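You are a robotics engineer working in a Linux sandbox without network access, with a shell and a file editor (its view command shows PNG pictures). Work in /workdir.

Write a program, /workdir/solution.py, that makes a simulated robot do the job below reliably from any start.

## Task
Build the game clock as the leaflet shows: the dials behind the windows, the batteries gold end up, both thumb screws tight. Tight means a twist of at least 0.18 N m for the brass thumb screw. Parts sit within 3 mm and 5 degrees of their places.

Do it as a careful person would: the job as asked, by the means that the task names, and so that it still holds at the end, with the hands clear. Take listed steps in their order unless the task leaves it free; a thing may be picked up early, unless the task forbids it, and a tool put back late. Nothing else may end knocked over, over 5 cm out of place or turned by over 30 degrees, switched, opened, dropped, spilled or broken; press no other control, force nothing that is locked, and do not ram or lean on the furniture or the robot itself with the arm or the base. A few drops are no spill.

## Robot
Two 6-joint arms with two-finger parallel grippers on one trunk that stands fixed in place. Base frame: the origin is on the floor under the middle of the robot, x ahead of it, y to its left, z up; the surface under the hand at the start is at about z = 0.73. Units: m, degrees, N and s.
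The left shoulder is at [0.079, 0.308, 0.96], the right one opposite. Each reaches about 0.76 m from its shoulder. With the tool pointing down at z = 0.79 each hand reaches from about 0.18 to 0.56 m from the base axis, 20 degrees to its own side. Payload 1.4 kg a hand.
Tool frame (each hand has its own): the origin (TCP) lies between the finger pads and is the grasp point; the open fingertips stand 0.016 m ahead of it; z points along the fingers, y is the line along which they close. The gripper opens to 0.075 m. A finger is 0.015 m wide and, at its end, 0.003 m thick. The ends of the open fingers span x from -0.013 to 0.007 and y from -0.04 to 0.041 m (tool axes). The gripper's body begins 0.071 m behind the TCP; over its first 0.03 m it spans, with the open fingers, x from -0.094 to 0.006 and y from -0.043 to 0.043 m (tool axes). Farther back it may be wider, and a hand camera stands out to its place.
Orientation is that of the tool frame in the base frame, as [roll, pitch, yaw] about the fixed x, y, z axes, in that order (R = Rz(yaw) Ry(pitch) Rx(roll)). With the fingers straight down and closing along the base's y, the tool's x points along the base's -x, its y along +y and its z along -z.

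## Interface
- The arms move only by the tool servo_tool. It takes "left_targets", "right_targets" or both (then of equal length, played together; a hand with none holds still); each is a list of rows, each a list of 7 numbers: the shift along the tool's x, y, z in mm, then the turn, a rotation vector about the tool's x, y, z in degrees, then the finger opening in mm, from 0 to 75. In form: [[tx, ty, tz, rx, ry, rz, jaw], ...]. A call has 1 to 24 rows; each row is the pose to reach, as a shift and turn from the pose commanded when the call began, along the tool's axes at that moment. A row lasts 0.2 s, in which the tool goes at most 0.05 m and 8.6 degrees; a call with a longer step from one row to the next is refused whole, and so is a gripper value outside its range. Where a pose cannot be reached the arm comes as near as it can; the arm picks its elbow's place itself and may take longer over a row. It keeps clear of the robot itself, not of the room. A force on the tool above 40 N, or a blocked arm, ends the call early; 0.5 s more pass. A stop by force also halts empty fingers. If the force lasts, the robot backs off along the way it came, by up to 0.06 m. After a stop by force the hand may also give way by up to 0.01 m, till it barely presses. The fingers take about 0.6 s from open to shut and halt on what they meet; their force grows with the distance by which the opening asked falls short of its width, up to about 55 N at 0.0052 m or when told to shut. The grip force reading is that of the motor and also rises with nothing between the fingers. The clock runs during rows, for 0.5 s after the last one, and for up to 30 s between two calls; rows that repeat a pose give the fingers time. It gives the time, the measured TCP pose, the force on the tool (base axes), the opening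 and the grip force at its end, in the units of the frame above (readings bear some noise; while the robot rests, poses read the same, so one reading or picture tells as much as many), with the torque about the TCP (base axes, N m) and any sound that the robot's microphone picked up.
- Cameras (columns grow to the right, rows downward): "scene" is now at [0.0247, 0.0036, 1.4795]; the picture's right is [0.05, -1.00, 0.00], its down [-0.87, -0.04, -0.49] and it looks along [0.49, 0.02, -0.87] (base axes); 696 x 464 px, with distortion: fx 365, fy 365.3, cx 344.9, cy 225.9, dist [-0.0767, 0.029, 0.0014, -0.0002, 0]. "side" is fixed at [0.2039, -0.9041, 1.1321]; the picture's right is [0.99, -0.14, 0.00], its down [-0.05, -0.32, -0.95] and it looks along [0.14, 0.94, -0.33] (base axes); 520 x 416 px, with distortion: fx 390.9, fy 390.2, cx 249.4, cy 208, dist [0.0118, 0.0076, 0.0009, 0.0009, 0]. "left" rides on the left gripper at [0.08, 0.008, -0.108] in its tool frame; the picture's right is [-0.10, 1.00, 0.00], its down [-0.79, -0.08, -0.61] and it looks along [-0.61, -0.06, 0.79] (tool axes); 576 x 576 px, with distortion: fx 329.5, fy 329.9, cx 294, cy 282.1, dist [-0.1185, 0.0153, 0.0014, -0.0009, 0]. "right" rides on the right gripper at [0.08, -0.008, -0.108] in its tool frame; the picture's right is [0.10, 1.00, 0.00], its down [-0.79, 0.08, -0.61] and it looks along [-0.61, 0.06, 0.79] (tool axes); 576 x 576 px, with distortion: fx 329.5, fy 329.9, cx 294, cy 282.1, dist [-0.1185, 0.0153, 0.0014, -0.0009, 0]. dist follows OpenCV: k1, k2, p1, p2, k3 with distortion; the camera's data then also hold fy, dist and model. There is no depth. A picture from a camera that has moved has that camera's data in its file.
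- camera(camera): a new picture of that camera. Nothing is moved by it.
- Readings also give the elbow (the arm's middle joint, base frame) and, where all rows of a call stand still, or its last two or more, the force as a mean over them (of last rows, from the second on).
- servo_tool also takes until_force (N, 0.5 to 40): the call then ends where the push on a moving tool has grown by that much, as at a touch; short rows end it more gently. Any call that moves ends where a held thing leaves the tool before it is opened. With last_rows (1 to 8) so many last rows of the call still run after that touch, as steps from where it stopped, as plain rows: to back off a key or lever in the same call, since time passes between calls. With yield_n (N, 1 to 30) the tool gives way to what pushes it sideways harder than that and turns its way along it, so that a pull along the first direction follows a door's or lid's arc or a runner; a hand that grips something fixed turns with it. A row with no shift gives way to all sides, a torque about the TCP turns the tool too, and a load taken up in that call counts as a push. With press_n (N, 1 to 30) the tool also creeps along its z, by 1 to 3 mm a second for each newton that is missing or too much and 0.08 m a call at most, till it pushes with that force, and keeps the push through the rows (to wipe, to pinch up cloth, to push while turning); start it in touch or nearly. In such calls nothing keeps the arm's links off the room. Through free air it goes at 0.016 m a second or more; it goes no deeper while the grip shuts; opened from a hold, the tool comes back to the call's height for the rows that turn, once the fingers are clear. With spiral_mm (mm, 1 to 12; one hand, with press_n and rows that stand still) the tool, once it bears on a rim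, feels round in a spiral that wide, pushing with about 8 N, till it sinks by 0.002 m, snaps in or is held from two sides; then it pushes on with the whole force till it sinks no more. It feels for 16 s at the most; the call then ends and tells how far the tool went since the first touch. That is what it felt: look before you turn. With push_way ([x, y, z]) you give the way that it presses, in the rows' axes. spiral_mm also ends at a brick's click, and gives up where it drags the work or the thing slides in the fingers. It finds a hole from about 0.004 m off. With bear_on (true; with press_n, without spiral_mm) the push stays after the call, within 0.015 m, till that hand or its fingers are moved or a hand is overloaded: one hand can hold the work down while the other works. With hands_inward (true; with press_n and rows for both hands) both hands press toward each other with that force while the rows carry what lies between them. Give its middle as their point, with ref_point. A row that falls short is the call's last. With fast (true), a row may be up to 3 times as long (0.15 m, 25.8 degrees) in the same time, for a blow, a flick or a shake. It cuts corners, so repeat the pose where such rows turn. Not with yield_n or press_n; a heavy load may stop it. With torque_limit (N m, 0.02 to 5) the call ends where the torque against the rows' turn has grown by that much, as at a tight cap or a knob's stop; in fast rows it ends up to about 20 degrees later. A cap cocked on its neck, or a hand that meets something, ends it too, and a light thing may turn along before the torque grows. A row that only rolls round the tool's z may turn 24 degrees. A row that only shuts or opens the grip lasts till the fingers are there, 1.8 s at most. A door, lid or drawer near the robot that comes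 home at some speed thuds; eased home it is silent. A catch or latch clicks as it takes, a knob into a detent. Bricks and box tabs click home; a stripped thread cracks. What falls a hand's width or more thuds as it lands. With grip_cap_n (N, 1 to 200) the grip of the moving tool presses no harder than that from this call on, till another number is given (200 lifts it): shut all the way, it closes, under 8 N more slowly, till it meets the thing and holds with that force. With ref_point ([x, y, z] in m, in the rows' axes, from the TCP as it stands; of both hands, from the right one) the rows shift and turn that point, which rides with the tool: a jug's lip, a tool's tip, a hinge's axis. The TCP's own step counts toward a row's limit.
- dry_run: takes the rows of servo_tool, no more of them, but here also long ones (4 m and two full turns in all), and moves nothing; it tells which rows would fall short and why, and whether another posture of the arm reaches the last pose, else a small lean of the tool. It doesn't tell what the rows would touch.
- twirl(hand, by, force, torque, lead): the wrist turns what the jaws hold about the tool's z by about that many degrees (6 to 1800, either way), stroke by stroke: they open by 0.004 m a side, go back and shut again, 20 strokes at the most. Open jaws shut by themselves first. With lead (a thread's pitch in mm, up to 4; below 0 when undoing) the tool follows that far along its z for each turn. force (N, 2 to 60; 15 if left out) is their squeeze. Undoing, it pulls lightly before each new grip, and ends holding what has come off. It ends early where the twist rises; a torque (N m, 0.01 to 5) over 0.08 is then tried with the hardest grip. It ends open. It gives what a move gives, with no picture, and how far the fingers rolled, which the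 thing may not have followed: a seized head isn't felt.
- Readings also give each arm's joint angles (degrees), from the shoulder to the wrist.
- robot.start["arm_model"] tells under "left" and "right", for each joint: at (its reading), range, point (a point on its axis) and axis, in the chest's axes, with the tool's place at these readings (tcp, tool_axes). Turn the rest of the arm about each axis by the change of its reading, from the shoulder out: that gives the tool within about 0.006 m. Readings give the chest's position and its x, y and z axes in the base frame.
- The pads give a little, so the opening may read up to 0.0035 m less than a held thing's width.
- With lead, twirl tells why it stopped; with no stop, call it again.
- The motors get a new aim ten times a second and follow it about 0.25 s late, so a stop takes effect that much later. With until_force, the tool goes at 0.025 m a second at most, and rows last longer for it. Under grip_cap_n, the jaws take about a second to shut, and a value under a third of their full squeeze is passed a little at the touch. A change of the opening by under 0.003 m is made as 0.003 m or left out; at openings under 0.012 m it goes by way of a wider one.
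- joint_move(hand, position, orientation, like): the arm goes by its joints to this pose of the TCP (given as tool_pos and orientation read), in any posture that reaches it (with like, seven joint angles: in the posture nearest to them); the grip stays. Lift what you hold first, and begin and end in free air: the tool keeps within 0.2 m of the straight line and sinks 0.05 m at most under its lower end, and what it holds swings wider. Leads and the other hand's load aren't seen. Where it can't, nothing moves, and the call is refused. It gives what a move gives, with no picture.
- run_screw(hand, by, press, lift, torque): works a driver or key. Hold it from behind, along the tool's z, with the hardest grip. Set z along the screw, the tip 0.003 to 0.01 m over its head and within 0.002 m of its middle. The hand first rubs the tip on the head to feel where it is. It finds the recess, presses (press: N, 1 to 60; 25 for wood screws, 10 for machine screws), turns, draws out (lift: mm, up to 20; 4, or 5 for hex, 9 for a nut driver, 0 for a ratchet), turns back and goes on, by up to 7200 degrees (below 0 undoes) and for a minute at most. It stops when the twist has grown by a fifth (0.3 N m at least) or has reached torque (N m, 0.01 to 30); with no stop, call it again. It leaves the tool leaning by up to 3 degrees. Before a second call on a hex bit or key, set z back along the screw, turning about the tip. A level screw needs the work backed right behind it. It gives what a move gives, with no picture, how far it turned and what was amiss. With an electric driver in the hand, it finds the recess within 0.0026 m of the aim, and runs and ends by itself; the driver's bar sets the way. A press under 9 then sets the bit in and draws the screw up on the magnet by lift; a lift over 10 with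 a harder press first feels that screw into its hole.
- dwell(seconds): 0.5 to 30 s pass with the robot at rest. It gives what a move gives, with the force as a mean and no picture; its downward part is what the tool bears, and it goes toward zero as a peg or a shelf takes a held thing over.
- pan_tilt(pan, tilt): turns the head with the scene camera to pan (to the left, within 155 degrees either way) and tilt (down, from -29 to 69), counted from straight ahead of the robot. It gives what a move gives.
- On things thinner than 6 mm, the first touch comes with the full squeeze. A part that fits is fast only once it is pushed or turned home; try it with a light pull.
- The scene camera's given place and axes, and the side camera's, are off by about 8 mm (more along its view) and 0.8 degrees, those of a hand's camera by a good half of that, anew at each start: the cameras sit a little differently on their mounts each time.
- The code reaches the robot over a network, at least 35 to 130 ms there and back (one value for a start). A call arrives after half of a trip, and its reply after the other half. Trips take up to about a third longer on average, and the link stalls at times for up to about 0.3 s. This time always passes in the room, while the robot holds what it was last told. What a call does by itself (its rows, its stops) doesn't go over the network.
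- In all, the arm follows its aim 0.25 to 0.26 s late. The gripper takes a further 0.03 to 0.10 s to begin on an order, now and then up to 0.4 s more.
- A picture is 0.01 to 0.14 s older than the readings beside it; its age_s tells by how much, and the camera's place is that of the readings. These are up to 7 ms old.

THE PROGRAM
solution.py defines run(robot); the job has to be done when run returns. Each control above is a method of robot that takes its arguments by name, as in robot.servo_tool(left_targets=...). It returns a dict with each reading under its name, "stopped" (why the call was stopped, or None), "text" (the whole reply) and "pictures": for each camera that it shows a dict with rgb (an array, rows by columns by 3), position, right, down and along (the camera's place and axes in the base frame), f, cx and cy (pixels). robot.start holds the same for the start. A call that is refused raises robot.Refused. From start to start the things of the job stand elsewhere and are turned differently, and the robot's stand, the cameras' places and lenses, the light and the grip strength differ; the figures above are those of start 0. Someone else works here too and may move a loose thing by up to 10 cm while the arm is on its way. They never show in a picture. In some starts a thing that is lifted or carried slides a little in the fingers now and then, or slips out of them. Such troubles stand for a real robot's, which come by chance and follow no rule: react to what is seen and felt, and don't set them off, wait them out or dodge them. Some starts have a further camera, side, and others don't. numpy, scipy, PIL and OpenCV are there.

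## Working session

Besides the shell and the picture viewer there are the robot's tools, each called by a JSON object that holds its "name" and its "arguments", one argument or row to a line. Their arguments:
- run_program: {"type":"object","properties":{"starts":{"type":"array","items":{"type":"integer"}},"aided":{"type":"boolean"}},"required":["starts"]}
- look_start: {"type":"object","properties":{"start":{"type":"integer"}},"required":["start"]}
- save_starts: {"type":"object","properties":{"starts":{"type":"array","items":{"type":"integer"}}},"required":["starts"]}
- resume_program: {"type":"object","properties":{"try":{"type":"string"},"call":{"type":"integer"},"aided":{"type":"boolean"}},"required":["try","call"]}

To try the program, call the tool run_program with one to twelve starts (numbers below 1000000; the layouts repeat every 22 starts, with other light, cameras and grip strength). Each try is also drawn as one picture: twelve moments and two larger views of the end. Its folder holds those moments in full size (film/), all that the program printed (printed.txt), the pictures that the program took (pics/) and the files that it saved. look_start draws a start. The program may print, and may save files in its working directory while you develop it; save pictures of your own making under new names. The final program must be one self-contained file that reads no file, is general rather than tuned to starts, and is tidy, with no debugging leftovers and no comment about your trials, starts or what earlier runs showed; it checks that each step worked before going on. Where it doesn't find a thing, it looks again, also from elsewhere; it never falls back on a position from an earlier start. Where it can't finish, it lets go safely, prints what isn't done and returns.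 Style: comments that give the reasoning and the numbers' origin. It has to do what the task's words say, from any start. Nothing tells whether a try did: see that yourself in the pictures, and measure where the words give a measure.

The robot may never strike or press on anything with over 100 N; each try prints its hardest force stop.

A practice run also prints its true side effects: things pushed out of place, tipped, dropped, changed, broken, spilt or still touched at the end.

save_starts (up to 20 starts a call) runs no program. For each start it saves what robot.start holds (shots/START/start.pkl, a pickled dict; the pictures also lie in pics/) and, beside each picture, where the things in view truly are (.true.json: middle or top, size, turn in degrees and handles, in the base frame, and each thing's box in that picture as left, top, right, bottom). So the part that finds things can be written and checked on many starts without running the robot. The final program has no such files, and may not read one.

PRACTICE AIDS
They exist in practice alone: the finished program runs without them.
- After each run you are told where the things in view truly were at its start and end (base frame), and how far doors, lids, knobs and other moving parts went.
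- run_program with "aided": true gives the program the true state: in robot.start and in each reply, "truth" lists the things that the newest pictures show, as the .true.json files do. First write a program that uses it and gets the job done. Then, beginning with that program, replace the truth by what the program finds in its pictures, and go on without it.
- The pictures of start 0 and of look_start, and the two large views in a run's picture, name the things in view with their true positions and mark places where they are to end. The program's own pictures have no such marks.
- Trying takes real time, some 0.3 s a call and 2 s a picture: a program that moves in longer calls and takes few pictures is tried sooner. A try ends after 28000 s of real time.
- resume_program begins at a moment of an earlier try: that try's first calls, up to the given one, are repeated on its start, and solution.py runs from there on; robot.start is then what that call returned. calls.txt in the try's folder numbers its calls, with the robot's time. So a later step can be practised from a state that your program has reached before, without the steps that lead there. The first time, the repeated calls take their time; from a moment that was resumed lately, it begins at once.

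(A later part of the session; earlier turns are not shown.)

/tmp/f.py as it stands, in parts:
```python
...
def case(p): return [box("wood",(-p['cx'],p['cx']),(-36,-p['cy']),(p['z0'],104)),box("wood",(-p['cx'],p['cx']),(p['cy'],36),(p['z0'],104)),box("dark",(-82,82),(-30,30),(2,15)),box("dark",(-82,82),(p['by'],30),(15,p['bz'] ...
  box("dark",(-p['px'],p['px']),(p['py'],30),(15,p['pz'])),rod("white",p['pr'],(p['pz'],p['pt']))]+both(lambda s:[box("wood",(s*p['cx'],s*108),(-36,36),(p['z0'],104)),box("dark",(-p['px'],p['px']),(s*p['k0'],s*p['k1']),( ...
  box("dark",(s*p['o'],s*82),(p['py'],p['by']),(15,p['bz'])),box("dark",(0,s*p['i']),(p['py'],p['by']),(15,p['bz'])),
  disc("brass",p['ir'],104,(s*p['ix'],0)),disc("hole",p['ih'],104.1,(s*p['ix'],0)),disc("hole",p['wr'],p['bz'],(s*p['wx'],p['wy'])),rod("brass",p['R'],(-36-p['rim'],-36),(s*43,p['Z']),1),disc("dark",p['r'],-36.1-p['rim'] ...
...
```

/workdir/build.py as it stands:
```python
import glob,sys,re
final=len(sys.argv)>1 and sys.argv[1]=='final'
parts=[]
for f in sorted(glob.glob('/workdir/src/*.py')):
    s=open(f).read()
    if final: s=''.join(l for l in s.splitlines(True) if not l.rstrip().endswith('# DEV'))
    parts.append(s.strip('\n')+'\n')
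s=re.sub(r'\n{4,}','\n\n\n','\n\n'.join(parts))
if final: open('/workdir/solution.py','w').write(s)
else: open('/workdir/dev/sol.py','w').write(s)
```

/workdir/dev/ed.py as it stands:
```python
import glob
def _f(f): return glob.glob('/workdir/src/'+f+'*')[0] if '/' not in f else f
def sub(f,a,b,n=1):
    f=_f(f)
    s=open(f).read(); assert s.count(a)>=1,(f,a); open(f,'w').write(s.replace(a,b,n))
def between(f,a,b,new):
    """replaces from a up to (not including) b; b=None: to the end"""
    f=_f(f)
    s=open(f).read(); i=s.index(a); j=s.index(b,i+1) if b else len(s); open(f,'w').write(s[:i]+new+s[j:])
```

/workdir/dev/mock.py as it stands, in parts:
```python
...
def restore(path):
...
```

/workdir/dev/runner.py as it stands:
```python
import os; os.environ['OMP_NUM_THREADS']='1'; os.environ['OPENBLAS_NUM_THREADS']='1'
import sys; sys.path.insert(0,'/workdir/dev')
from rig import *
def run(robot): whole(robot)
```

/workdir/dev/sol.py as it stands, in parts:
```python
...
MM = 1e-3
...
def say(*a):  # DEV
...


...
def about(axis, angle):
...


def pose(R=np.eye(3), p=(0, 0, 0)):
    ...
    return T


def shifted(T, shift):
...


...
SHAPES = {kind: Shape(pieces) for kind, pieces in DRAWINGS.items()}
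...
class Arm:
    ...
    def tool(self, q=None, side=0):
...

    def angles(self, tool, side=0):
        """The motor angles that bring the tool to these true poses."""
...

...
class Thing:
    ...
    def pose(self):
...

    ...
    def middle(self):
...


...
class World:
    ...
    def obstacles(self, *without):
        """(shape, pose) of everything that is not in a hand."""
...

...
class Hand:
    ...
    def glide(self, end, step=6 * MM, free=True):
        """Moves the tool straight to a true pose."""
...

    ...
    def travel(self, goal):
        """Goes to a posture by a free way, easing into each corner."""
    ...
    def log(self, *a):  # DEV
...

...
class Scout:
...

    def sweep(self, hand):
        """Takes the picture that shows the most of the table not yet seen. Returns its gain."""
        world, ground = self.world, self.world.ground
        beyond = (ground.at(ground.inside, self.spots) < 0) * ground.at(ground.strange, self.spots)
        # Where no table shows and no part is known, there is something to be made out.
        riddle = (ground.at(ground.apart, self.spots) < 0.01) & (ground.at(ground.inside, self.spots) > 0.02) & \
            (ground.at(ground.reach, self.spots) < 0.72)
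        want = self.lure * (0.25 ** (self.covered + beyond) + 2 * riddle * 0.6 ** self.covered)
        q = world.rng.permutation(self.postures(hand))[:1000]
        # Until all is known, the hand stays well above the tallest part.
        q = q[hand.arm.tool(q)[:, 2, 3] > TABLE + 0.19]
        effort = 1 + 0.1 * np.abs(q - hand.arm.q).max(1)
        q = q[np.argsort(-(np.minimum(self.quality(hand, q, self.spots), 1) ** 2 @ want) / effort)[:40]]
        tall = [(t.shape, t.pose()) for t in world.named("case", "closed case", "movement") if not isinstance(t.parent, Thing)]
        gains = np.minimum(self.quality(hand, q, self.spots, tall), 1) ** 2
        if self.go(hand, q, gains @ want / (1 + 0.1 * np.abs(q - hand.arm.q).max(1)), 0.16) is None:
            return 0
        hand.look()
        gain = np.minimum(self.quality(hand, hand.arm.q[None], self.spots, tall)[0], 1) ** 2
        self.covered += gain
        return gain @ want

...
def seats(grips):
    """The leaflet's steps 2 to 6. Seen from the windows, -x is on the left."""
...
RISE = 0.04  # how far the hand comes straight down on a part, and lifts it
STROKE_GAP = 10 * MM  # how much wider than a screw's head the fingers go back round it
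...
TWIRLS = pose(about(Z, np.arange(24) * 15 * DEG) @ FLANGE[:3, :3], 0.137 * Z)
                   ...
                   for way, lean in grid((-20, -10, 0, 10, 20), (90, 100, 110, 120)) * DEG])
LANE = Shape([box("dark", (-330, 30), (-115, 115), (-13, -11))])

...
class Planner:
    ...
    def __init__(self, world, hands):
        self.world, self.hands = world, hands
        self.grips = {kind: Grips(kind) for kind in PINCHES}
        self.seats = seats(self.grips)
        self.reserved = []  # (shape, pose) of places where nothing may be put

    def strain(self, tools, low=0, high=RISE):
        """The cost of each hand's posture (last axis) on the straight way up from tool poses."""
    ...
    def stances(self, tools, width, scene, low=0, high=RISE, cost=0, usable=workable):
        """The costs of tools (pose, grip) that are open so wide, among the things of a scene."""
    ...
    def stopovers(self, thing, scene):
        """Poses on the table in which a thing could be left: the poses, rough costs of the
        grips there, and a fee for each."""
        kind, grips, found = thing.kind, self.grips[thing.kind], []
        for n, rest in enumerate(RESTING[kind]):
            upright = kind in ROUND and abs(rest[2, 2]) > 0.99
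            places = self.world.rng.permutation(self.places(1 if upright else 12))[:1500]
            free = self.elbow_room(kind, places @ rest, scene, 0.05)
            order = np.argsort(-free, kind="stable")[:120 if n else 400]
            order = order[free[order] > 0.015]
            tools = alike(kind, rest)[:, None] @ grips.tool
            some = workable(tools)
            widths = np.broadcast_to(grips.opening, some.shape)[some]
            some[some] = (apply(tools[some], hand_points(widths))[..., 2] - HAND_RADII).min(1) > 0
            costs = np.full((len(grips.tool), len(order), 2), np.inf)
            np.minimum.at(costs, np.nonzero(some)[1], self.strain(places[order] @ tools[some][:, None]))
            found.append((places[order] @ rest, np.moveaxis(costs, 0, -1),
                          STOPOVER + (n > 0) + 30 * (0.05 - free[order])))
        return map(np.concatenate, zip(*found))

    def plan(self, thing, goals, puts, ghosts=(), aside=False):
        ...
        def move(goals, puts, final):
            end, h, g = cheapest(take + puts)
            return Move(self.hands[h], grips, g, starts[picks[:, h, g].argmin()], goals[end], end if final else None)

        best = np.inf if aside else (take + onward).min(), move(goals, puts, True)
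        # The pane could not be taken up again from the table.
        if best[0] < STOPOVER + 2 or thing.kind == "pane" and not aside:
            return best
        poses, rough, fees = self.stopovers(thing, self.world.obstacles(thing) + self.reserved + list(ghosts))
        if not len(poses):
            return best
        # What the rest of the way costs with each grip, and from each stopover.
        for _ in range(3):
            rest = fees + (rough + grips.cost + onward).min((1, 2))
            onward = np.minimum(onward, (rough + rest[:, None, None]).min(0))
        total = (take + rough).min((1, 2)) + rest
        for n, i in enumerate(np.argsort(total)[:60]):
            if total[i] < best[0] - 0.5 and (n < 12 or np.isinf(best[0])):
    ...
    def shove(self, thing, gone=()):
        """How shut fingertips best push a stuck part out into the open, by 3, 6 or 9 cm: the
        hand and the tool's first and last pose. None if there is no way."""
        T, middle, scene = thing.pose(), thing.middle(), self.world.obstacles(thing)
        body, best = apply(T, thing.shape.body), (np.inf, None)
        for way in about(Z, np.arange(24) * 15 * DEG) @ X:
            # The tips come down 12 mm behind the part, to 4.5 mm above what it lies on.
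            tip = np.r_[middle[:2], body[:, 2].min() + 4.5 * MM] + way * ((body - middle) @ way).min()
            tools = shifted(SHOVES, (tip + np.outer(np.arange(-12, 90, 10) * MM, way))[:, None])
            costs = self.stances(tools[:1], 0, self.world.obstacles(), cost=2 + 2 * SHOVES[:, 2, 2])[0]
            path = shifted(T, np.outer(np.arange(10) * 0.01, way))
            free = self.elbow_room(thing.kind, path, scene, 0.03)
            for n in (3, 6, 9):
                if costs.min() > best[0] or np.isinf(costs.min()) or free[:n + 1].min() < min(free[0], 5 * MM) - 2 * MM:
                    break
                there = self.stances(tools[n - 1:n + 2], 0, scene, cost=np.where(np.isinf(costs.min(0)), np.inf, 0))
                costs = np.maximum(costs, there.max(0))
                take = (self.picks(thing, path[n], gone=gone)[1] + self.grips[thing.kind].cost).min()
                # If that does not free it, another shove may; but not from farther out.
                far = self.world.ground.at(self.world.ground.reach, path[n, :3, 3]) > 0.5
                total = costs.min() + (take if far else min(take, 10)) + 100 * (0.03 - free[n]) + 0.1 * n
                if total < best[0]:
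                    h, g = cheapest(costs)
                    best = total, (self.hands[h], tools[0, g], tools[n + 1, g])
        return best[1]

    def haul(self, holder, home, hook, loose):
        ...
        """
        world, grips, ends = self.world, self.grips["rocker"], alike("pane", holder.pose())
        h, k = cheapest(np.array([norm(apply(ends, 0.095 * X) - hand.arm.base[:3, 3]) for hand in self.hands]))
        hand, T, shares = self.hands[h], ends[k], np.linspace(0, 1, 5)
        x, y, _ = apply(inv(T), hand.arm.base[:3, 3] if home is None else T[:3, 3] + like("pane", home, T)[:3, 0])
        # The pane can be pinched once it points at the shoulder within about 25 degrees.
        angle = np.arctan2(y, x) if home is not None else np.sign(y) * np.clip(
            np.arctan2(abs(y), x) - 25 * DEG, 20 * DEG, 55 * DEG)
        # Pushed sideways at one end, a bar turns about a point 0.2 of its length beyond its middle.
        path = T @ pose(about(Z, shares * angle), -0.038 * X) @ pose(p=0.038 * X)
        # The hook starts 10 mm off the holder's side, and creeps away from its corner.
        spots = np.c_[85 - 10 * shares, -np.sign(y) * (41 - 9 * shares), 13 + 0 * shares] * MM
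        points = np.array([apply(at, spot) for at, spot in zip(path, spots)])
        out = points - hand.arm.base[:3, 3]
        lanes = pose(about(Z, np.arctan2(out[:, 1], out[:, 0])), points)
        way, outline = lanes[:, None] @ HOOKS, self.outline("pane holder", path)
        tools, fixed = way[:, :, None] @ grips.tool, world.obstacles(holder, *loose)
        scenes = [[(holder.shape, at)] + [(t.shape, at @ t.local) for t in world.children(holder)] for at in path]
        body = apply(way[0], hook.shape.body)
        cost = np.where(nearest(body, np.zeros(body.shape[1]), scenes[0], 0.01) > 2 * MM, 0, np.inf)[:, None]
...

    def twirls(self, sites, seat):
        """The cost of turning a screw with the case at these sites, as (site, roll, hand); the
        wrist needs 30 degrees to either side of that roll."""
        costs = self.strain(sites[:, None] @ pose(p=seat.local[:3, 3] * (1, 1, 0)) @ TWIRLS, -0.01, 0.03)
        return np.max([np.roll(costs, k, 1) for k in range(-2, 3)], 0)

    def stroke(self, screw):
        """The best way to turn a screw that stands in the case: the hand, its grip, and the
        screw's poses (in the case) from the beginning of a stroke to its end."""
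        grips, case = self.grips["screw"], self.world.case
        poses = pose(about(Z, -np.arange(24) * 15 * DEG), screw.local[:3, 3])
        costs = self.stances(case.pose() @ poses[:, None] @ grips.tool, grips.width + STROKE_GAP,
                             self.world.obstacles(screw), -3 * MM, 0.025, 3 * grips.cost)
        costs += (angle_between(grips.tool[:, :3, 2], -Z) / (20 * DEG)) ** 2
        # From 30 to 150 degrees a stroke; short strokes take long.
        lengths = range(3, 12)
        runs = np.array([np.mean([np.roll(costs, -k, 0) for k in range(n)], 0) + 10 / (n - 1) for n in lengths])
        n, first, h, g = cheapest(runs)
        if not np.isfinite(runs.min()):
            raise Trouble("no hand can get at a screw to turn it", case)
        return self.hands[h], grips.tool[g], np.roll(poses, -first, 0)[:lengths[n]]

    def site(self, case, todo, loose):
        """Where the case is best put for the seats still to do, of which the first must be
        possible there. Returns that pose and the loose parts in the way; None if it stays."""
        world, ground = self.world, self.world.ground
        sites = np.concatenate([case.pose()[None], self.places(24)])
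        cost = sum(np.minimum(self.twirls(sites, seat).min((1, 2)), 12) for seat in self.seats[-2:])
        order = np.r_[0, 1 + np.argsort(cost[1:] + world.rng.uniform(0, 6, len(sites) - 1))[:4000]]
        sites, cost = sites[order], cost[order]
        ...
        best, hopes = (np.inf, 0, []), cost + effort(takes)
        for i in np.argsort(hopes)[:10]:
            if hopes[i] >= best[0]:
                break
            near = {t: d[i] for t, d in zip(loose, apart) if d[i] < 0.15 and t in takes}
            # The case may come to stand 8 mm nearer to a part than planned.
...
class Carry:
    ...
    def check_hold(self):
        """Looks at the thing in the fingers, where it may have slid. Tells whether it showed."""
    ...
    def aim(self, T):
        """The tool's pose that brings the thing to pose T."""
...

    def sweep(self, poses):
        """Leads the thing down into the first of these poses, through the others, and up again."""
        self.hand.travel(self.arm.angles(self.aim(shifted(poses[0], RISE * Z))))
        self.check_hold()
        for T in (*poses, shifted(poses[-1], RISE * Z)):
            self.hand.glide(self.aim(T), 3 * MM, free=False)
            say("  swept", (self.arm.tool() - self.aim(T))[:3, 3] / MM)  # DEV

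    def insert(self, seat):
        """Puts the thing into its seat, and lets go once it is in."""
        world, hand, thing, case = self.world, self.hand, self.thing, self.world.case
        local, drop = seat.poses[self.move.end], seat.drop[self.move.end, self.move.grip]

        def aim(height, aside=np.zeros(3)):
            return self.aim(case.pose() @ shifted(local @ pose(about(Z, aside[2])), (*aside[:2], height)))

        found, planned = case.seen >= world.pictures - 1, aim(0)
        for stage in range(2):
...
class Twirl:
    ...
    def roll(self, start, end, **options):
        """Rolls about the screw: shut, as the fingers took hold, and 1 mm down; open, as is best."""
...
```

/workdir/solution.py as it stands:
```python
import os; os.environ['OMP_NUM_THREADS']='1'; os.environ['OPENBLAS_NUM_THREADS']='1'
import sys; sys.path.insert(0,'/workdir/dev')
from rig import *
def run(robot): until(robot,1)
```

```bash
cd /workdir; for s in 19 41 63; do echo "#### $s"; grep -v -E "^   [a-z]|  look [012] True False|  miss|  width|  thread|  peck|  hold True False" runs/052_start$s/log.txt | cut -c1-130; done
```

```text
#### 19
== finding the case | call 67 look 18 t 137 cpu 31
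facing 10.2
== choosing its place | call 67 look 18 t 137 cpu 31
haul [[809.0, 36.0, 793.0], [723.0, 109.0, 793.0]] 2 []
rocker left cost 2.0 72 tilt 30/80 skew 0 t 108.9
Trouble: the rocker lies otherwise than it seemed.
== choosing its place | call 81 look 21 t 168 cpu 35
haul [[808.0, 36.0, 793.0], [722.0, 109.0, 793.0]] 2 []
rocker left cost 2.2 73 tilt 30/80 skew 0 t 180.3
  swept [-0.13  1.4  -1.98]
  swept [2.75 1.3  6.4 ]
  swept [ 1.96 -2.75  7.31]
  swept [ 0.11 -4.38  3.63]
  swept [ 1.46 -3.49  5.22]
  swept [0.48 0.14 1.49]
rocker left cost 6.7 None tilt 80/30 skew 0 t 233.7
  down [0.9, 0.0, 0.2, 0.1, 0.1, -0.1]
  put True [0.7, -0.3, 0.0, 0.0, 0.0, 0.2]
  hauled True [-14.9, 15.7, 0.0, 0.0, 0.0, 18.0]
== choosing its place | call 121 look 30 t 266 cpu 45
site (array([ 0.36, -0.24]), -75, ['top']) [  29.9   29.9 1070.7]
== moving the case | call 121 look 30 t 266 cpu 58
top right cost 4.0 None tilt 10/10 skew 0 t 155.5
  down [-0.4, -0.9, -0.6, 0.2, 0.1, -0.2]
  put True [0.6, 1.1, 0.0, -0.2, 0.0, 0.2]
== moving the case | call 146 look 36 t 324 cpu 61
case right cost 4.1 0 tilt 40/40 skew 0 t 324.4
  look 1 False False [0.1, 0.0, -0.1, -0.0, -0.0, -0.0]
  look 2 False False [0.2, -0.2, -0.2, -0.0, -0.0, 0.0]
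Trouble: the case can't be made out from above it.
== choosing its place | call 160 look 40 t 347 cpu 64
site (array([ 0.36, -0.22]), -75, []) [  27.8   27.8 1070.5]
== moving the case | call 160 look 40 t 347 cpu 76
case right cost 7.4 0 tilt 40/40 skew 0 t 346.9
  look 1 False False [-0.0, -0.0, -0.0, -0.0, -0.0, 0.0]
  hold False False case False [0.0, 0.0, 0.0, 0.0, 0.0, 0.0]
  down [0.0, 7.7, -1.9, -1.5, 0.2, 1.2]
  put True [-0.9, 12.1, -0.0, 0.1, 0.1, -0.2]
== the pane (part 1) | call 182 look 46 t 398 cpu 79
pane left cost 4.0 1 tilt 70/70 skew 0 t 288.3
  look 0 False True [0.0, 0.0, 0.0, 0.0, 0.0, 0.0]
  look 1 True True [-0.1, -0.1, 0.1, 0.0, 0.0, 0.2]
  look 2 True True [-0.1, -0.1, 0.2, 0.0, 0.0, 0.2]
  hold False True case True [-0.0, -0.0, 0.0, -0.0, 0.0, -0.0]
  depth [0.5, -0.6, 21.0, 0.1, 0.2, 0.2]
  seated True True 3 [-0.2, -0.4, 0.4, -0.3, 0.2, 0.2]
== putting the pane's holder back | call 219 look 54 t 460 cpu 83
  off [15.9, 49.9, -0.1, -0.0, -0.1, -33.3]
haul [[677.0, 160.0, 793.0], [725.0, 100.0, 793.0]] 0 ['movement']
movement left cost 4.8 None tilt 40/40 skew 0 t 465.9
  look 0 True True [0.0, -0.0, -0.0, -0.0, 0.0, -0.0]
  down [-0.2, -0.5, 0.2, -0.1, -0.1, -0.1]
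  put True [-0.3, -0.2, -0.0, 0.1, 0.0, -0.4]
== putting the pane's holder back | call 244 look 61 t 514 cpu 99
  off [16.5, 51.2, -0.1, -0.0, -0.1, -33.3]
haul [[677.0, 161.0, 793.0], [725.0, 100.0, 793.0]] 1520 []
rocker left cost 1.0 0 tilt 10/80 skew 0 t 520.9
  swept [-0.86  0.11 -3.66]
  swept [-0.08  2.64 -3.66]
  swept [-0.68  2.09 -2.83]
  swept [-1.08  1.54 -3.13]
  swept [-0.81  1.58 -3.25]
  swept [-0.14 -0.58 -0.33]
rocker left cost 6.5 None tilt 80/10 skew 0 t 580.2
  down [0.2, -1.4, 0.5, 0.3, 0.1, 0.2]
  put True [-0.2, -1.3, 0.0, 0.0, -0.0, -0.0]
  hauled True [-6.7, -8.9, 0.0, -0.0, -0.0, -12.4]
== putting the pane's holder back | call 284 look 70 t 611 cpu 115
  off [3.6, 21.4, -0.1, -0.1, -0.1, -12.4]
== the movement (part 2) | call 284 look 70 t 611 cpu 115
movement right cost 0.1 0 tilt 10/10 skew 0 t 404.6
  hold False True case True [0.0, -0.0, 0.0, 0.0, -0.0, 0.0]
  depth [-0.0, -1.6, -0.6, -0.4, -0.0, 0.0]
  seated True True 3 [0.0, -0.2, -0.9, 0.8, 0.0, 0.1]
== end | call 316 look 78 t 665 cpu 119
#### 41
  anchor [0.2, 2.2, -0.0, -0.3, 0.0, -0.1]
== finding the case | call 69 look 18 t 145 cpu 30
facing 15.4
== choosing its place | call 69 look 18 t 145 cpu 30
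haul [[809.0, 34.0, 793.0], [723.0, 107.0, 793.0]] 0 ['movement']
movement left cost 4.9 None tilt 40/40 skew 0 t 122.3
  anchor [2.9, 0.9, 2.6, -0.2, 0.4, 0.1]
  down [1.0, -0.4, 0.1, 0.0, -0.1, -0.0]
  put True [-0.2, -0.5, -0.0, -0.1, -0.0, 0.0]
== choosing its place | call 98 look 25 t 205 cpu 38
haul [[809.0, 34.0, 793.0], [723.0, 107.0, 793.0]] 22 []
rocker left cost 1.6 56 tilt 30/80 skew 0 t 213.5
Trouble: the rocker lies otherwise than it seemed.
== choosing its place | call 110 look 28 t 233 cpu 41
haul [[809.0, 34.0, 793.0], [723.0, 107.0, 793.0]] 22 []
rocker left cost 2.8 37 tilt 20/80 skew 0 t 245.7
  swept [ 0.67 -0.64  0.25]
  swept [ 1.64 -2.09  7.8 ]
  swept [ 2.47 -3.14 11.29]
  swept [ 3.61 -2.73 11.46]
  swept [ 0.16 -0.42  1.86]
  swept [ 0.49 -0.36  2.41]
rocker left cost 6.5 None tilt 80/20 skew 0 t 300.2
  down [0.4, 1.4, 0.1, -0.1, 0.1, -0.2]
  put True [0.9, -1.1, 0.0, -0.0, 0.0, -0.0]
  hauled True [-6.7, 22.9, -0.1, -0.0, -0.0, 45.0]
== choosing its place | call 150 look 37 t 332 cpu 49
haul [[790.0, 40.0, 793.0], [719.0, 110.0, 793.0]] 142 []
rocker left cost 1.1 32 tilt 10/80 skew 0 t 343.7
  anchor [-1.0, -2.1, -0.2, 0.2, -0.1, -0.0]
  anchor [-3.8, -0.3, 1.0, -0.0, -0.5, -0.0]
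  swept [-0.5  -0.01 -0.73]
  swept [1.75 0.05 4.88]
  swept [ 1.6  -3.08  4.82]
  swept [ 2.55 -1.74  4.98]
  swept [ 1.54 -2.62  5.1 ]
  swept [1.9  1.21 3.98]
rocker left cost 6.4 None tilt 81/10 skew 0 t 390.3
  down [0.0, -0.3, 0.1, 0.1, 0.1, 0.1]
  put True [0.1, -0.2, 0.0, -0.0, 0.0, -0.2]
  hauled True [13.9, -18.6, -0.0, 0.3, -0.0, 15.0]
== choosing its place | call 189 look 46 t 417 cpu 57
site (array([ 0.24, -0.28]), 60, []) [  26.6   26.6 1067. ]
== moving the case | call 189 look 46 t 417 cpu 70
case right cost 4.0 0 tilt 40/40 skew 0 t 169.5
  anchor [4.7, 0.1, 3.6, 0.0, 0.5, -0.1]
  down [-0.3, -8.2, -0.8, 1.6, -0.2, -0.9]
  put True [-0.4, -9.0, 0.0, -0.2, 0.0, -0.1]
== the pane (part 1) | call 216 look 52 t 481 cpu 73
pane left cost 3.5 1 tilt 55/55 skew 0 t 438.4
  anchor [-0.9, -2.4, 0.6, 0.2, -0.3, -0.2]
  look 0 False False [0.2, -0.4, -0.4, 0.0, 0.0, -0.1]
  look 1 False False [0.3, -0.5, -0.6, 0.0, 0.0, -0.1]
  hold False True case False [0.0, 0.0, 0.0, 0.0, -0.0, -0.0]
  hold False True case False [-0.0, 0.0, -0.0, 0.0, 0.0, -0.0]
  depth [-1.4, 0.3, 27.1, 0.5, 1.3, -0.5]
  seated False True 2 [0.0, 0.0, -0.0, -0.0, 0.0, 0.0]
== putting the pane's holder back | call 256 look 61 t 551 cpu 78
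  off [-18.9, -55.6, -0.0, 0.6, -0.2, -36.2]
haul [[674.0, 167.0, 792.0], [723.0, 100.0, 793.0]] 1558 []
rocker left cost 1.0 1 tilt 10/80 skew 0 t 558.7
  anchor [-0.3, 1.4, 2.2, -0.1, 0.0, 0.0]
  swept [-0.51  0.3  -2.49]
  swept [ 0.86  5.44 -2.39]
  swept [-0.2   0.09 -0.37]
  swept [-1.2   1.7  -2.63]
  swept [ 0.38  1.26 -1.76]
  swept [-0.22 -1.04  1.48]
Trouble: there is no way to bring the rocker to its place.
== putting down the rocker | call 287 look 67 t 627 cpu 92
Trouble: there is no way to bring the rocker to its place.
== putting down the rocker | call 287 look 67 t 627 cpu 92
Trouble: there is no way to bring the rocker to its place.
== putting down the rocker | call 287 look 67 t 627 cpu 93
Trouble: there is no way to bring the rocker to its place.
== putting down the rocker | call 287 look 67 t 627 cpu 93
Trouble: there is no way to bring the rocker to its place.
== putting down the rocker | call 287 look 67 t 627 cpu 94
Trouble: there is no way to bring the rocker to its place.
== putting down the rocker | call 287 look 67 t 627 cpu 95
Trouble: there is no way to bring the rocker to its place.
== putting down the rocker | call 287 look 67 t 627 cpu 95
Trouble: there is no way to bring the rocker to its place.
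== putting down the rocker | call 287 look 67 t 627 cpu 96
Trouble: there is no way to bring the rocker to its place.
== putting down the rocker | call 287 look 67 t 627 cpu 97
rocker left cost 6.6 None tilt 81/10 skew 0 t 627.3
  down [2.1, 1.4, 0.9, -0.4, 0.5, -0.1]
  put True [2.6, -1.4, -0.0, 0.0, 0.0, -0.1]
== putting the pane's holder back | call 296 look 69 t 651 cpu 98
  off [-11.6, -33.3, 0.2, 0.5, -0.3, -0.0]
== the movement (part 2) | call 296 look 69 t 651 cpu 98
movement right cost 0.3 0 tilt 0/0 skew 0 t 488.3
  hold False False case True [0.0, 0.0, -0.0, -0.0, -0.0, 0.0]
  hold False False case True [0.0, -0.0, -0.0, -0.0, 0.0, 0.0]
  hold True True case True [-0.8, -0.0, 1.1, 0.0, 0.0, 0.1]
  depth [0.3, 0.0, -0.5, -0.0, -0.0, 0.1]
  seated True False 3 [0.0, -0.3, 0.8, -0.4, -0.2, 0.1]
== end | call 327 look 77 t 709 cpu 106
#### 63
  anchor [-0.9, -0.7, 1.9, 0.1, -0.0, 0.1]
== finding the case | call 98 look 26 t 193 cpu 35
facing 23.7
== choosing its place | call 98 look 26 t 193 cpu 35
  anchor [-0.9, 1.7, 0.8, -0.1, -0.1, -0.0]
haul [[808.0, 34.0, 793.0], [722.0, 107.0, 793.0]] 0 ['movement']
movement left cost 4.8 None tilt 40/40 skew 0 t 170.3
  anchor [4.2, 1.3, 2.9, -0.1, 0.3, 0.1]
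  down [0.5, -0.5, 0.8, 0.2, -0.1, -0.2]
  put True [0.0, -0.2, -0.0, -0.1, -0.0, -0.5]
== choosing its place | call 126 look 33 t 246 cpu 42
haul [[808.0, 34.0, 793.0], [722.0, 108.0, 793.0]] 22 []
rocker left cost 1.6 56 tilt 30/80 skew 0 t 255.5
  anchor [4.3, 1.2, 0.2, -0.1, 0.3, 0.1]
  swept [ 0.07 -0.03  0.85]
  swept [ 3.02 -0.99  8.66]
  swept [ 2.63 -3.98 10.71]
  swept [ 3.11 -2.04 10.45]
  swept [0.63 0.6  1.52]
  swept [1.46 0.13 4.24]
rocker left cost 6.7 None tilt 80/30 skew 0 t 304.5
  down [-0.2, -0.1, 0.1, -0.1, 0.2, -0.2]
  put True [-0.4, -0.3, 0.0, 0.0, -0.0, 0.1]
  hauled True [-7.0, 23.2, -0.1, -0.1, -0.0, 46.0]
== choosing its place | call 166 look 42 t 335 cpu 49
haul [[792.0, 40.0, 793.0], [718.0, 111.0, 793.0]] 118 []
rocker left cost 1.3 32 tilt 10/80 skew 0 t 346.8
  hold False False case False [0.0, 0.0, 0.0, 0.0, 0.0, 0.0]
  swept [ 0.42  0.54 -1.93]
  swept [2.11 0.24 5.37]
  swept [ 0.91 -5.07  7.65]
  swept [ 3.67 -1.47 10.32]
  swept [ 2.61 -4.67 10.22]
  swept [ 2.15 -0.6   4.77]
rocker left cost 6.0 None tilt 81/10 skew 0 t 394.7
  down [-0.7, 0.9, 0.1, -0.2, -0.1, -0.1]
  put True [0.7, 0.2, 0.0, -0.0, -0.0, 0.5]
  hauled True [10.0, -3.3, -0.0, 0.0, -0.0, 23.2]
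== choosing its place | call 205 look 51 t 422 cpu 57
site (array([ 0.24, -0.28]), 60, []) [  29.    29.  1067.2]
== moving the case | call 205 look 51 t 422 cpu 70
case right cost 4.0 0 tilt 40/40 skew 0 t 211.8
  look 2 False False [0.1, -0.0, -0.1, 0.0, 0.0, 0.0]
  down [-0.4, -7.6, 0.0, 1.4, -0.1, -1.0]
  put False [0.0, 0.0, 0.0, 0.0, 0.0, 0.0]
== the pane (part 1) | call 232 look 57 t 484 cpu 74
pane left cost 5.7 0 tilt 60/60 skew 11 t 443.2
  look 0 False False [-0.1, -0.2, 0.1, 0.0, -0.0, 0.0]
  look 1 False False [-0.1, -0.1, 0.1, 0.0, -0.0, 0.0]
  look 2 False False [-0.1, -0.1, 0.1, 0.0, -0.0, 0.0]
Trouble: the hand does not get down to the pane.
== the pane (part 1) | call 256 look 61 t 525 cpu 77
pane left cost 7.6 0 tilt 70/70 skew 22 t 525.0
  look 0 False True [0.0, 0.0, 0.0, 0.0, 0.0, 0.0]
  anchor [2.7, 0.4, 0.7, -0.0, 0.1, 0.1]
  look 1 False False [-0.0, -0.0, 0.0, 0.0, 0.0, 0.0]
  look 2 False False [-0.0, -0.0, 0.1, 0.0, -0.0, -0.0]
Trouble: the case is not where it was.
== the pane (part 1) | call 283 look 68 t 572 cpu 81
Trouble: there is no way to bring the pane to its place.
== choosing its place | call 284 look 68 t 576 cpu 82
site (array([ 0.24, -0.28]), -120, []) [58.7 58.7 60.5]
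== moving the case | call 284 look 68 t 576 cpu 94
case right cost 1.6 0 tilt 20/20 skew 0 t 575.9
  down [-6.7, -1.6, -1.7, 0.4, -1.3, 0.1]
  put True [-8.8, 1.7, 0.0, 0.2, 0.1, 0.4]
== the pane (part 1) | call 309 look 74 t 636 cpu 99
pane left cost 4.0 1 tilt 13/70 skew 0 t 568.0
  hold False False case False [0.0, 0.0, 0.0, 0.0, 0.0, 0.0]
  hold False False case True [-0.0, -0.0, 0.0, -0.0, -0.0, -0.0]
Trouble: the case is not where it was.
== the pane (part 1) | call 332 look 79 t 678 cpu 105
pane left cost 5.4 1 tilt 12/70 skew 0 t 674.0
  hold False False case False [0.0, 0.0, 0.0, 0.0, 0.0, 0.0]
  hold False False case False [0.0, 0.0, 0.0, 0.0, 0.0, 0.0]
  hold False True case True [0.0, -0.0, 0.0, -0.0, 0.0, -0.0]
  depth [-1.5, 0.3, 23.8, 0.6, -0.2, 0.0]
  seated False True 2 [0.0, 0.0, 0.0, -0.0, -0.0, 0.0]
== putting the pane's holder back | call 363 look 85 t 729 cpu 108
  off [-4.0, -33.1, 0.4, -0.0, 0.4, -49.4]
haul [[691.0, 167.0, 793.0], [741.0, 70.0, 793.0]] 618 []
rocker left cost 1.0 16 tilt 10/80 skew 0 t 737.1
  anchor [2.3, 0.3, -0.0, -0.1, 0.2, -0.1]
  swept [-0.84  0.47  0.13]
  swept [ 1.44  2.98 -0.39]
  swept [-0.29  1.05 -1.63]
  swept [-1.19  0.99 -2.24]
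  swept [ 0.34  1.01 -2.23]
  swept [ 0.02 -0.48  0.46]
Trouble: there is no way to bring the rocker to its place.
== putting down the rocker | call 393 look 91 t 799 cpu 119
Trouble: there is no way to bring the rocker to its place.
== putting down the rocker | call 393 look 91 t 799 cpu 120
Trouble: there is no way to bring the rocker to its place.
== putting down the rocker | call 393 look 91 t 799 cpu 121
Trouble: there is no way to bring the rocker to its place.
== putting down the rocker | call 393 look 91 t 799 cpu 122
rocker left cost 6.2 None tilt 80/10 skew 0 t 799.2
  down [0.1, 0.0, 0.5, -0.0, -0.1, 0.2]
  put True [0.3, 0.2, -0.0, -0.0, -0.0, 0.0]
== putting the pane's holder back | call 402 look 93 t 818 cpu 123
  off [7.6, -3.0, 0.3, 0.1, 0.3, 0.0]
== the movement (part 2) | call 402 look 93 t 818 cpu 123
movement right cost 0.0 0 tilt 0/0 skew 0 t 683.2
  anchor [-0.4, 1.4, 2.0, -0.1, -0.2, -0.0]
  hold False True case True [0.0, -0.0, 0.1, 0.0, -0.0, 0.0]
  depth [-0.0, -0.9, -2.0, 0.2, 0.2, 0.4]
  seated True False 3 [-0.2, -0.1, -1.0, 0.8, -0.2, 0.4]
== end | call 436 look 101 t 878 cpu 128
```

```bash
cd /workdir; grep -B4 "lies otherwise" runs/052_start19/log.txt runs/052_start41/log.txt | cut -c1-150; grep -B14 "does not get down" runs/052_start63/log.txt | cut -c1-150;  grep -B6 "can't be made" runs/052_start19/log.txt | cut -c1-150
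```

```text
runs/052_start19/log.txt-haul [[809.0, 36.0, 793.0], [723.0, 109.0, 793.0]] 2 []
runs/052_start19/log.txt-rocker left cost 2.0 72 tilt 30/80 skew 0 t 108.9
runs/052_start19/log.txt-  look 0 True False [-0.9, 0.7, -0.5, -0.0, -0.0, 0.1]
runs/052_start19/log.txt-  look 1 True False [32.9, -49.8, 19.0, 0.2, 0.0, -0.3]
runs/052_start19/log.txt:Trouble: the rocker lies otherwise than it seemed.
--
runs/052_start41/log.txt-haul [[809.0, 34.0, 793.0], [723.0, 107.0, 793.0]] 22 []
runs/052_start41/log.txt-rocker left cost 1.6 56 tilt 30/80 skew 0 t 213.5
runs/052_start41/log.txt-  look 0 True False [0.0, 0.1, 0.0, 0.0, -0.0, -0.0]
runs/052_start41/log.txt-  look 1 True False [34.2, -39.2, 19.7, 0.5, -0.0, -0.7]
runs/052_start41/log.txt:Trouble: the rocker lies otherwise than it seemed.
  width 5.6 of 6.0, 53 N
  hold True False case True [-0.5, -0.9, -0.3, -0.4, 0.1, -0.1]
  hold True False case True [-0.2, -0.1, -0.1, -0.1, 0.1, 0.0]
  down [-0.4, -7.6, 0.0, 1.4, -0.1, -1.0]
  put False [0.0, 0.0, 0.0, 0.0, 0.0, 0.0]
== the pane (part 1) | call 232 look 57 t 484 cpu 74
pane left cost 5.7 0 tilt 60/60 skew 11 t 443.2
  look 0 False False [-0.1, -0.2, 0.1, 0.0, -0.0, 0.0]
  look 1 False False [-0.1, -0.1, 0.1, 0.0, -0.0, 0.0]
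  look 2 False False [-0.1, -0.1, 0.1, 0.0, -0.0, 0.0]
  miss [1.9, 0.4, 0.5, -0.1, -0.1, 0.2]
  miss [-5.9, -2.3, -1.1, 0.3, -0.6, -0.5]
  miss [5.0, 3.2, 1.8, -0.1, 0.1, 0.3]
  miss [-8.2, -3.4, -1.1, 0.5, -1.0, -0.8]
Trouble: the hand does not get down to the pane.
  put True [0.6, 1.1, 0.0, -0.2, 0.0, 0.2]
== moving the case | call 146 look 36 t 324 cpu 61
case right cost 4.1 0 tilt 40/40 skew 0 t 324.4
  look 0 True False [0.1, 0.0, -0.1, -0.0, -0.0, -0.0]
  look 1 False False [0.1, 0.0, -0.1, -0.0, -0.0, -0.0]
  look 2 False False [0.2, -0.2, -0.2, -0.0, -0.0, 0.0]
Trouble: the case can't be made out from above it.
```

```bash
cd /workdir/dev; cat > e4.py <<'E'
from ed import *
sub('75','''        # Pushed sideways at one end, a bar turns about a point 0.2 of its length beyond its middle.
        path = T @ pose(about(Z, shares * angle), -0.038 * X) @ pose(p=0.038 * X)
''','''        # Pushed sideways at one end, the holder turns about the other.
        path = T @ pose(about(Z, shares * angle), -0.085 * X) @ pose(p=0.085 * X)
''')
sub('75','13 + 0 * shares] * MM','12 + 0 * shares] * MM')
sub('75','(-13, -11))])','(-12, -10))])')
sub('75','''            order = np.argsort(-free, kind="stable")[:120 if n else 400]
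''','''            # Not only the roomiest, which may all be out of one hand's reach.
            order = np.argsort(-free + self.world.rng.uniform(0, 0.04, len(free)))[:120 if n else 400]
''')
sub('75','''        poses, rough, fees = self.stopovers(thing, self.world.obstacles(thing) + self.reserved + list(ghosts))
''','''        reserved = self.reserved * (thing.kind != "rocker")
        poses, rough, fees = self.stopovers(thing, self.world.obstacles(thing) + reserved + list(ghosts))
''')
sub('75','''# (shape, pose) of places where nothing may be put''','''# (shape, pose) of places that are kept free for the hook''')
between('80','    def sweep','    def insert','''    def sweep(self, poses):
        """Leads the thing down into the first of these poses, through the others, and up again.
        It bears down with 1 N, or it would ride up on what it drags."""
        hand = self.hand
        hand.travel(self.arm.angles(self.aim(shifted(poses[0], RISE * Z))))
        self.check_hold()
        hand.glide(self.aim(poses[0]), 3 * MM, free=False)
        load, hand.load = hand.load, -1
        try:
            for T in poses:
                hand.glide(self.aim(T), 3 * MM, free=False)
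                say("  swept", (self.arm.tool() - self.aim(T))[:3, 3] / MM)  # DEV
        finally:
            hand.load = load
        hand.glide(self.aim(shifted(poses[-1], RISE * Z)), free=False)

''')
E
python e4.py; cd ..; python build.py; cd dev; time python mock.py 052_start41 052_start63 2>&1 | cut -c1-200 | head -70
```

```text
##### 052_start41 ['FALSE holder [0.66 0.29 0.74] b4', 'FALSE pane holder [0.81 0.13 0.74] b4']
haul [[809.0, 34.0, 792.0], [698.0, 140.0, 792.0]] 0 ['movement']
movement left cost 4.8 None tilt 40/40 skew 0 t 122.3
haul [[809.0, 34.0, 792.0], [698.0, 140.0, 792.0]] 16 []
rocker left cost 1.7 56 tilt 30/80 skew 0 t 152.50000000000003
rocker left cost 6.7 None tilt 80/30 skew 0 t 192.10000000000005
site (array([ 0.38, -0.32]), -90, ['top']) [  24.8   24.8 1067. ]
top right cost 4.0 None tilt 10/10 skew 0 t 160.9
case right cost 4.1 0 tilt 40/40 skew 0 t 187.70000000000002
pane left cost 2.7 0 tilt 55/55 skew 0 t 224.70000000000005
haul [[673.0, 209.0, 792.0], [748.0, 75.0, 792.0]] 420 []
rocker left cost 1.0 0 tilt 10/80 skew 0 t 270.50000000000006
rocker left cost 5.9 None tilt 80/10 skew 0 t 309.9
movement right cost 0.0 0 tilt 0/0 skew 0 t 224.70000000000005
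movement right cost 2.6 0 tilt 30/30 skew 0 t 260.70000000000005
rocker right cost 0.6 0 tilt 0/0 skew 0 t 292.30000000000007
battery right cost 0.5 6 tilt 0/0 skew 0 t 317.3000000000002
battery right cost 1.6 6 tilt 50/50 skew 0 t 343.10000000000025
top right cost 0.0 0 tilt 0/0 skew 0 t 370.1000000000003
black plunger left cost 1.2 1 tilt 50/50 skew 0 t 334.90000000000003
white plunger right cost 0.0 0 tilt 0/0 skew 0 t 396.9000000000004
screw right cost 1.4 5 tilt 16/50 skew 0 t 428.5000000000004
screw right cost 3.0 7 tilt 15/60 skew 0 t 448.1000000000005
twirl right tilt 0 stroke 150 t 473.9000000000005
twirl right tilt 0 stroke 150 t 497.70000000000056
The clock is built; its screws took over 0.39 and 0.39 N m.
cpu 50
##### 052_start63 ['FALSE holder [0.66 0.29 0.74] b4', 'FALSE pane holder [0.81 0.13 0.74] b4']
haul [[808.0, 34.0, 792.0], [697.0, 140.0, 792.0]] 0 ['movement']
movement left cost 4.8 None tilt 40/40 skew 0 t 170.3
haul [[808.0, 34.0, 792.0], [697.0, 140.0, 792.0]] 16 []
rocker left cost 1.7 56 tilt 30/80 skew 0 t 200.10000000000002
rocker left cost 6.6 None tilt 80/30 skew 0 t 239.70000000000005
site (array([ 0.24, -0.24]), 45, []) [  24.2   24.2 1067.2]
case right cost 8.0 None tilt 60/60 skew 0 t 205.0
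Trouble: the right arm finds no free way.
case right cost 8.0 None tilt 60/60 skew 0 t 221.0
site (array([ 0.24, -0.24]), -135, []) [  14.3   14.3 1036.5]
case right cost 0.3 0 tilt 0/0 skew 0 t 238.4
pane left cost 2.8 1 tilt 51/50 skew 0 t 273.70000000000005
haul [[672.0, 209.0, 792.0], [747.0, 75.0, 792.0]] 424 []
rocker left cost 1.0 0 tilt 10/80 skew 0 t 320.7000000000001
rocker left cost 6.0 None tilt 80/10 skew 0 t 361.30000000000007
movement right cost 0.0 0 tilt 0/0 skew 0 t 269.6
movement left cost 5.2 None tilt 40/40 skew 0 t 384.5000000000001
movement right cost 0.7 0 tilt 10/10 skew 0 t 309.2000000000001
rocker right cost 1.4 0 tilt 0/0 skew 0 t 339.8000000000002
battery right cost 0.5 6 tilt 0/0 skew 0 t 362.60000000000025
battery left cost 1.9 3 tilt 40/40 skew 0 t 411.3000000000002
top right cost 0.1 1 tilt 10/10 skew 0 t 387.80000000000035
black plunger left cost 1.3 2 tilt 50/50 skew 0 t 442.1000000000002
white plunger right cost 1.6 14 tilt 10/10 skew 0 t 410.6000000000004
screw right cost 1.6 13 tilt 18/50 skew 0 t 434.8000000000004
screw right cost 4.5 9 tilt 29/40 skew 0 t 457.40000000000043
twirl right tilt 0 stroke 150 t 481.4000000000005
Trouble: no hand can get at a screw to turn it.
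Trouble: no hand can get at a screw to turn it.
Trouble: no hand can get at a screw to turn it.
Trouble: no hand can get at a screw to turn it.
Trouble: no hand can get at a screw to turn it.
Trouble: no hand can get at a screw to turn it.
Trouble: no hand can get at a screw to turn it.
Trouble: no hand can get at a screw to turn it.
Giving up on tightening screw 2.
Not done: a screw is not tight
cpu 77
real	2m25.205s
user	2m17.979s
sys	0m7.067s
```

```bash
cd /workdir/dev; cat > e5.py <<'E'
from ed import *
between('75','    def twirls','    def stroke','''    def twirls(self, sites, seat, scene=None):
        """The least cost of turning a screw with the case at each of these sites; the wrist needs
        30 degrees to either side. Without a scene, only the joints' ranges count."""
        tools = sites[:, None] @ pose(p=seat.local[:3, 3] * (1, 1, 0)) @ TWIRLS
        costs = self.strain(tools, -0.01, 0.03) if scene is None else np.swapaxes(
            self.stances(tools, 23.6 * MM + STROKE_GAP, scene, -3 * MM, 0.025), 1, 2)
        return np.max([np.roll(costs, k, 1) for k in range(-2, 3)], 0).min((1, 2))

''')
sub('75','''np.minimum(self.twirls(sites, seat).min((1, 2)), 12)''','''np.minimum(self.twirls(sites, seat), 12)''')
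sub('75','''        for i in np.argsort(hopes)[:10]:
            if hopes[i] >= best[0]:
                break
''','''        for n, i in enumerate(np.argsort(hopes)[:30]):
            if hopes[i] >= best[0] or n >= 10 and best[0] < hopes[i] + 20:
                break
''')
sub('75','''            if total < best[0]:
                best = total, i, blockers
''','''            built = fixed + [(SHAPES[s.kind], sites[i] @ s.local) for s in self.seats[6:9]]
            total += sum(20 * np.isinf(self.twirls(sites[[i]], seat, built)[0]) for seat in self.seats[-2:])
            if total < best[0]:
                best = total, i, blockers
''')
E
python e5.py; cd ..; python build.py; cd dev; cat > h3.py <<'E'
from mock import *
import glob,re
# how do the sites of real runs fare under the new check?
for d in sorted(glob.glob('/workdir/runs/048_*')+glob.glob('/workdir/runs/045_*')):
    cs=sorted(int(re.findall(r'c(\d+).pkl',f)[0]) for f in glob.glob(d+'/c*.pkl'))
    if not cs: continue
    b=restore(d+'/c%d.pkl'%cs[-1]);w=b.world;P=b.planner
    if w.case is None: continue
    S=w.case.pose()[None];fixed=w.obstacles(w.case)
    built=fixed+[(SHAPES[s.kind],S[0]@s.local) for s in P.seats[6:9]]
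    t=time.time();r=[(P.twirls(S,s)[0].round(1),P.twirls(S,s,built)[0].round(1)) for s in P.seats[-2:]]
    print(d[-12:],S[0,:2,3],np.array(r).tolist(),'%.2f'%(time.time()-t),[l.strip()[:32] for l in open(d+'/log.txt') if l.startswith('twirl')])
E
python h3.py
```

```text
045_start114 [ 0.34 -0.04] [[0.4, 0.4], [0.0, 0.1]] 0.07 []
045_start115 [0.44 0.26] [[0.0, 0.1], [1.0, 0.8]] 0.04 []
045_start148 [0.37 0.18] [[0.0, 0.1], [0.0, 0.1]] 0.05 []
045_start181 [0.48 0.32] [[0.1, 0.2], [1.8, 1.6]] 0.04 []
045_start185 [0.36 0.2 ] [[0.0, 0.1], [0.0, 0.1]] 0.05 []
045_start189 [0.4  0.22] [[0.4, 0.4], [0.0, 0.1]] 0.04 []
048_start193 [ 0.4  -0.16] [[0.0, 0.1], [0.5, 0.5]] 0.03 ['twirl right tilt 0 stroke 150 t ', 'twirl right tilt 10 stroke 150 t']
048_start194 [0.44 0.4 ] [[1.4, 1.1], [0.0, inf]] 0.02 ['twirl left tilt 10 stroke 150 t ', 'twirl left tilt 40 stroke 60 t 1']
048_start196 [0.38 0.4 ] [[0.0, 0.1], [0.0, 0.1]] 0.03 ['twirl left tilt 0 stroke 150 t 9', 'twirl left tilt 0 stroke 135 t 1', 'twirl left tilt 0 stroke 135 t 1']
048_start197 [0.47 0.28] [[0.4, 0.4], [0.0, 0.1]] 0.03 ['twirl left tilt 10 stroke 150 t ', 'twirl left tilt 0 stroke 150 t 1']
048_start198 [ 0.45 -0.08] [[1.8, 1.5], [0.2, 0.2]] 0.03 ['twirl left tilt 10 stroke 150 t ', 'twirl right tilt 0 stroke 150 t ']
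048_start199 [0.31 0.04] [[0.0, 0.1], [0.0, 0.1]] 0.05 ['twirl left tilt 0 stroke 150 t 7', 'twirl right tilt 0 stroke 150 t ']
048_start200 [0.37 0.15] [[0.5, 0.5], [0.0, 0.1]] 0.03 ['twirl left tilt 10 stroke 150 t ', 'twirl left tilt 0 stroke 150 t 1']
048_start201 [0.38 0.42] [[0.0, 0.1], [0.4, 0.4]] 0.03 ['twirl left tilt 0 stroke 150 t 1', 'twirl left tilt 10 stroke 150 t ']
048_start202 [0.42 0.02] [[0.3, 0.3], [0.1, 0.2]] 0.04 ['twirl left tilt 0 stroke 150 t 7', 'twirl right tilt 0 stroke 150 t ']
048_start203 [0.48 0.32] [[0.1, 0.2], [1.6, 1.4]] 0.03 ['twirl left tilt 0 stroke 150 t 1', 'twirl left tilt 10 stroke 150 t ']
048_start204 [0.32 0.04] [[0.0, 0.1], [0.0, 0.1]] 0.04 ['twirl left tilt 0 stroke 150 t 9', 'twirl right tilt 0 stroke 150 t ']
048_start205 [ 0.34 -0.14] [[0.1, 0.2], [0.0, 0.1]] 0.04 []
```

```bash
cd /workdir; cp dev/runner.py solution.py
```

```text
(no output)
```

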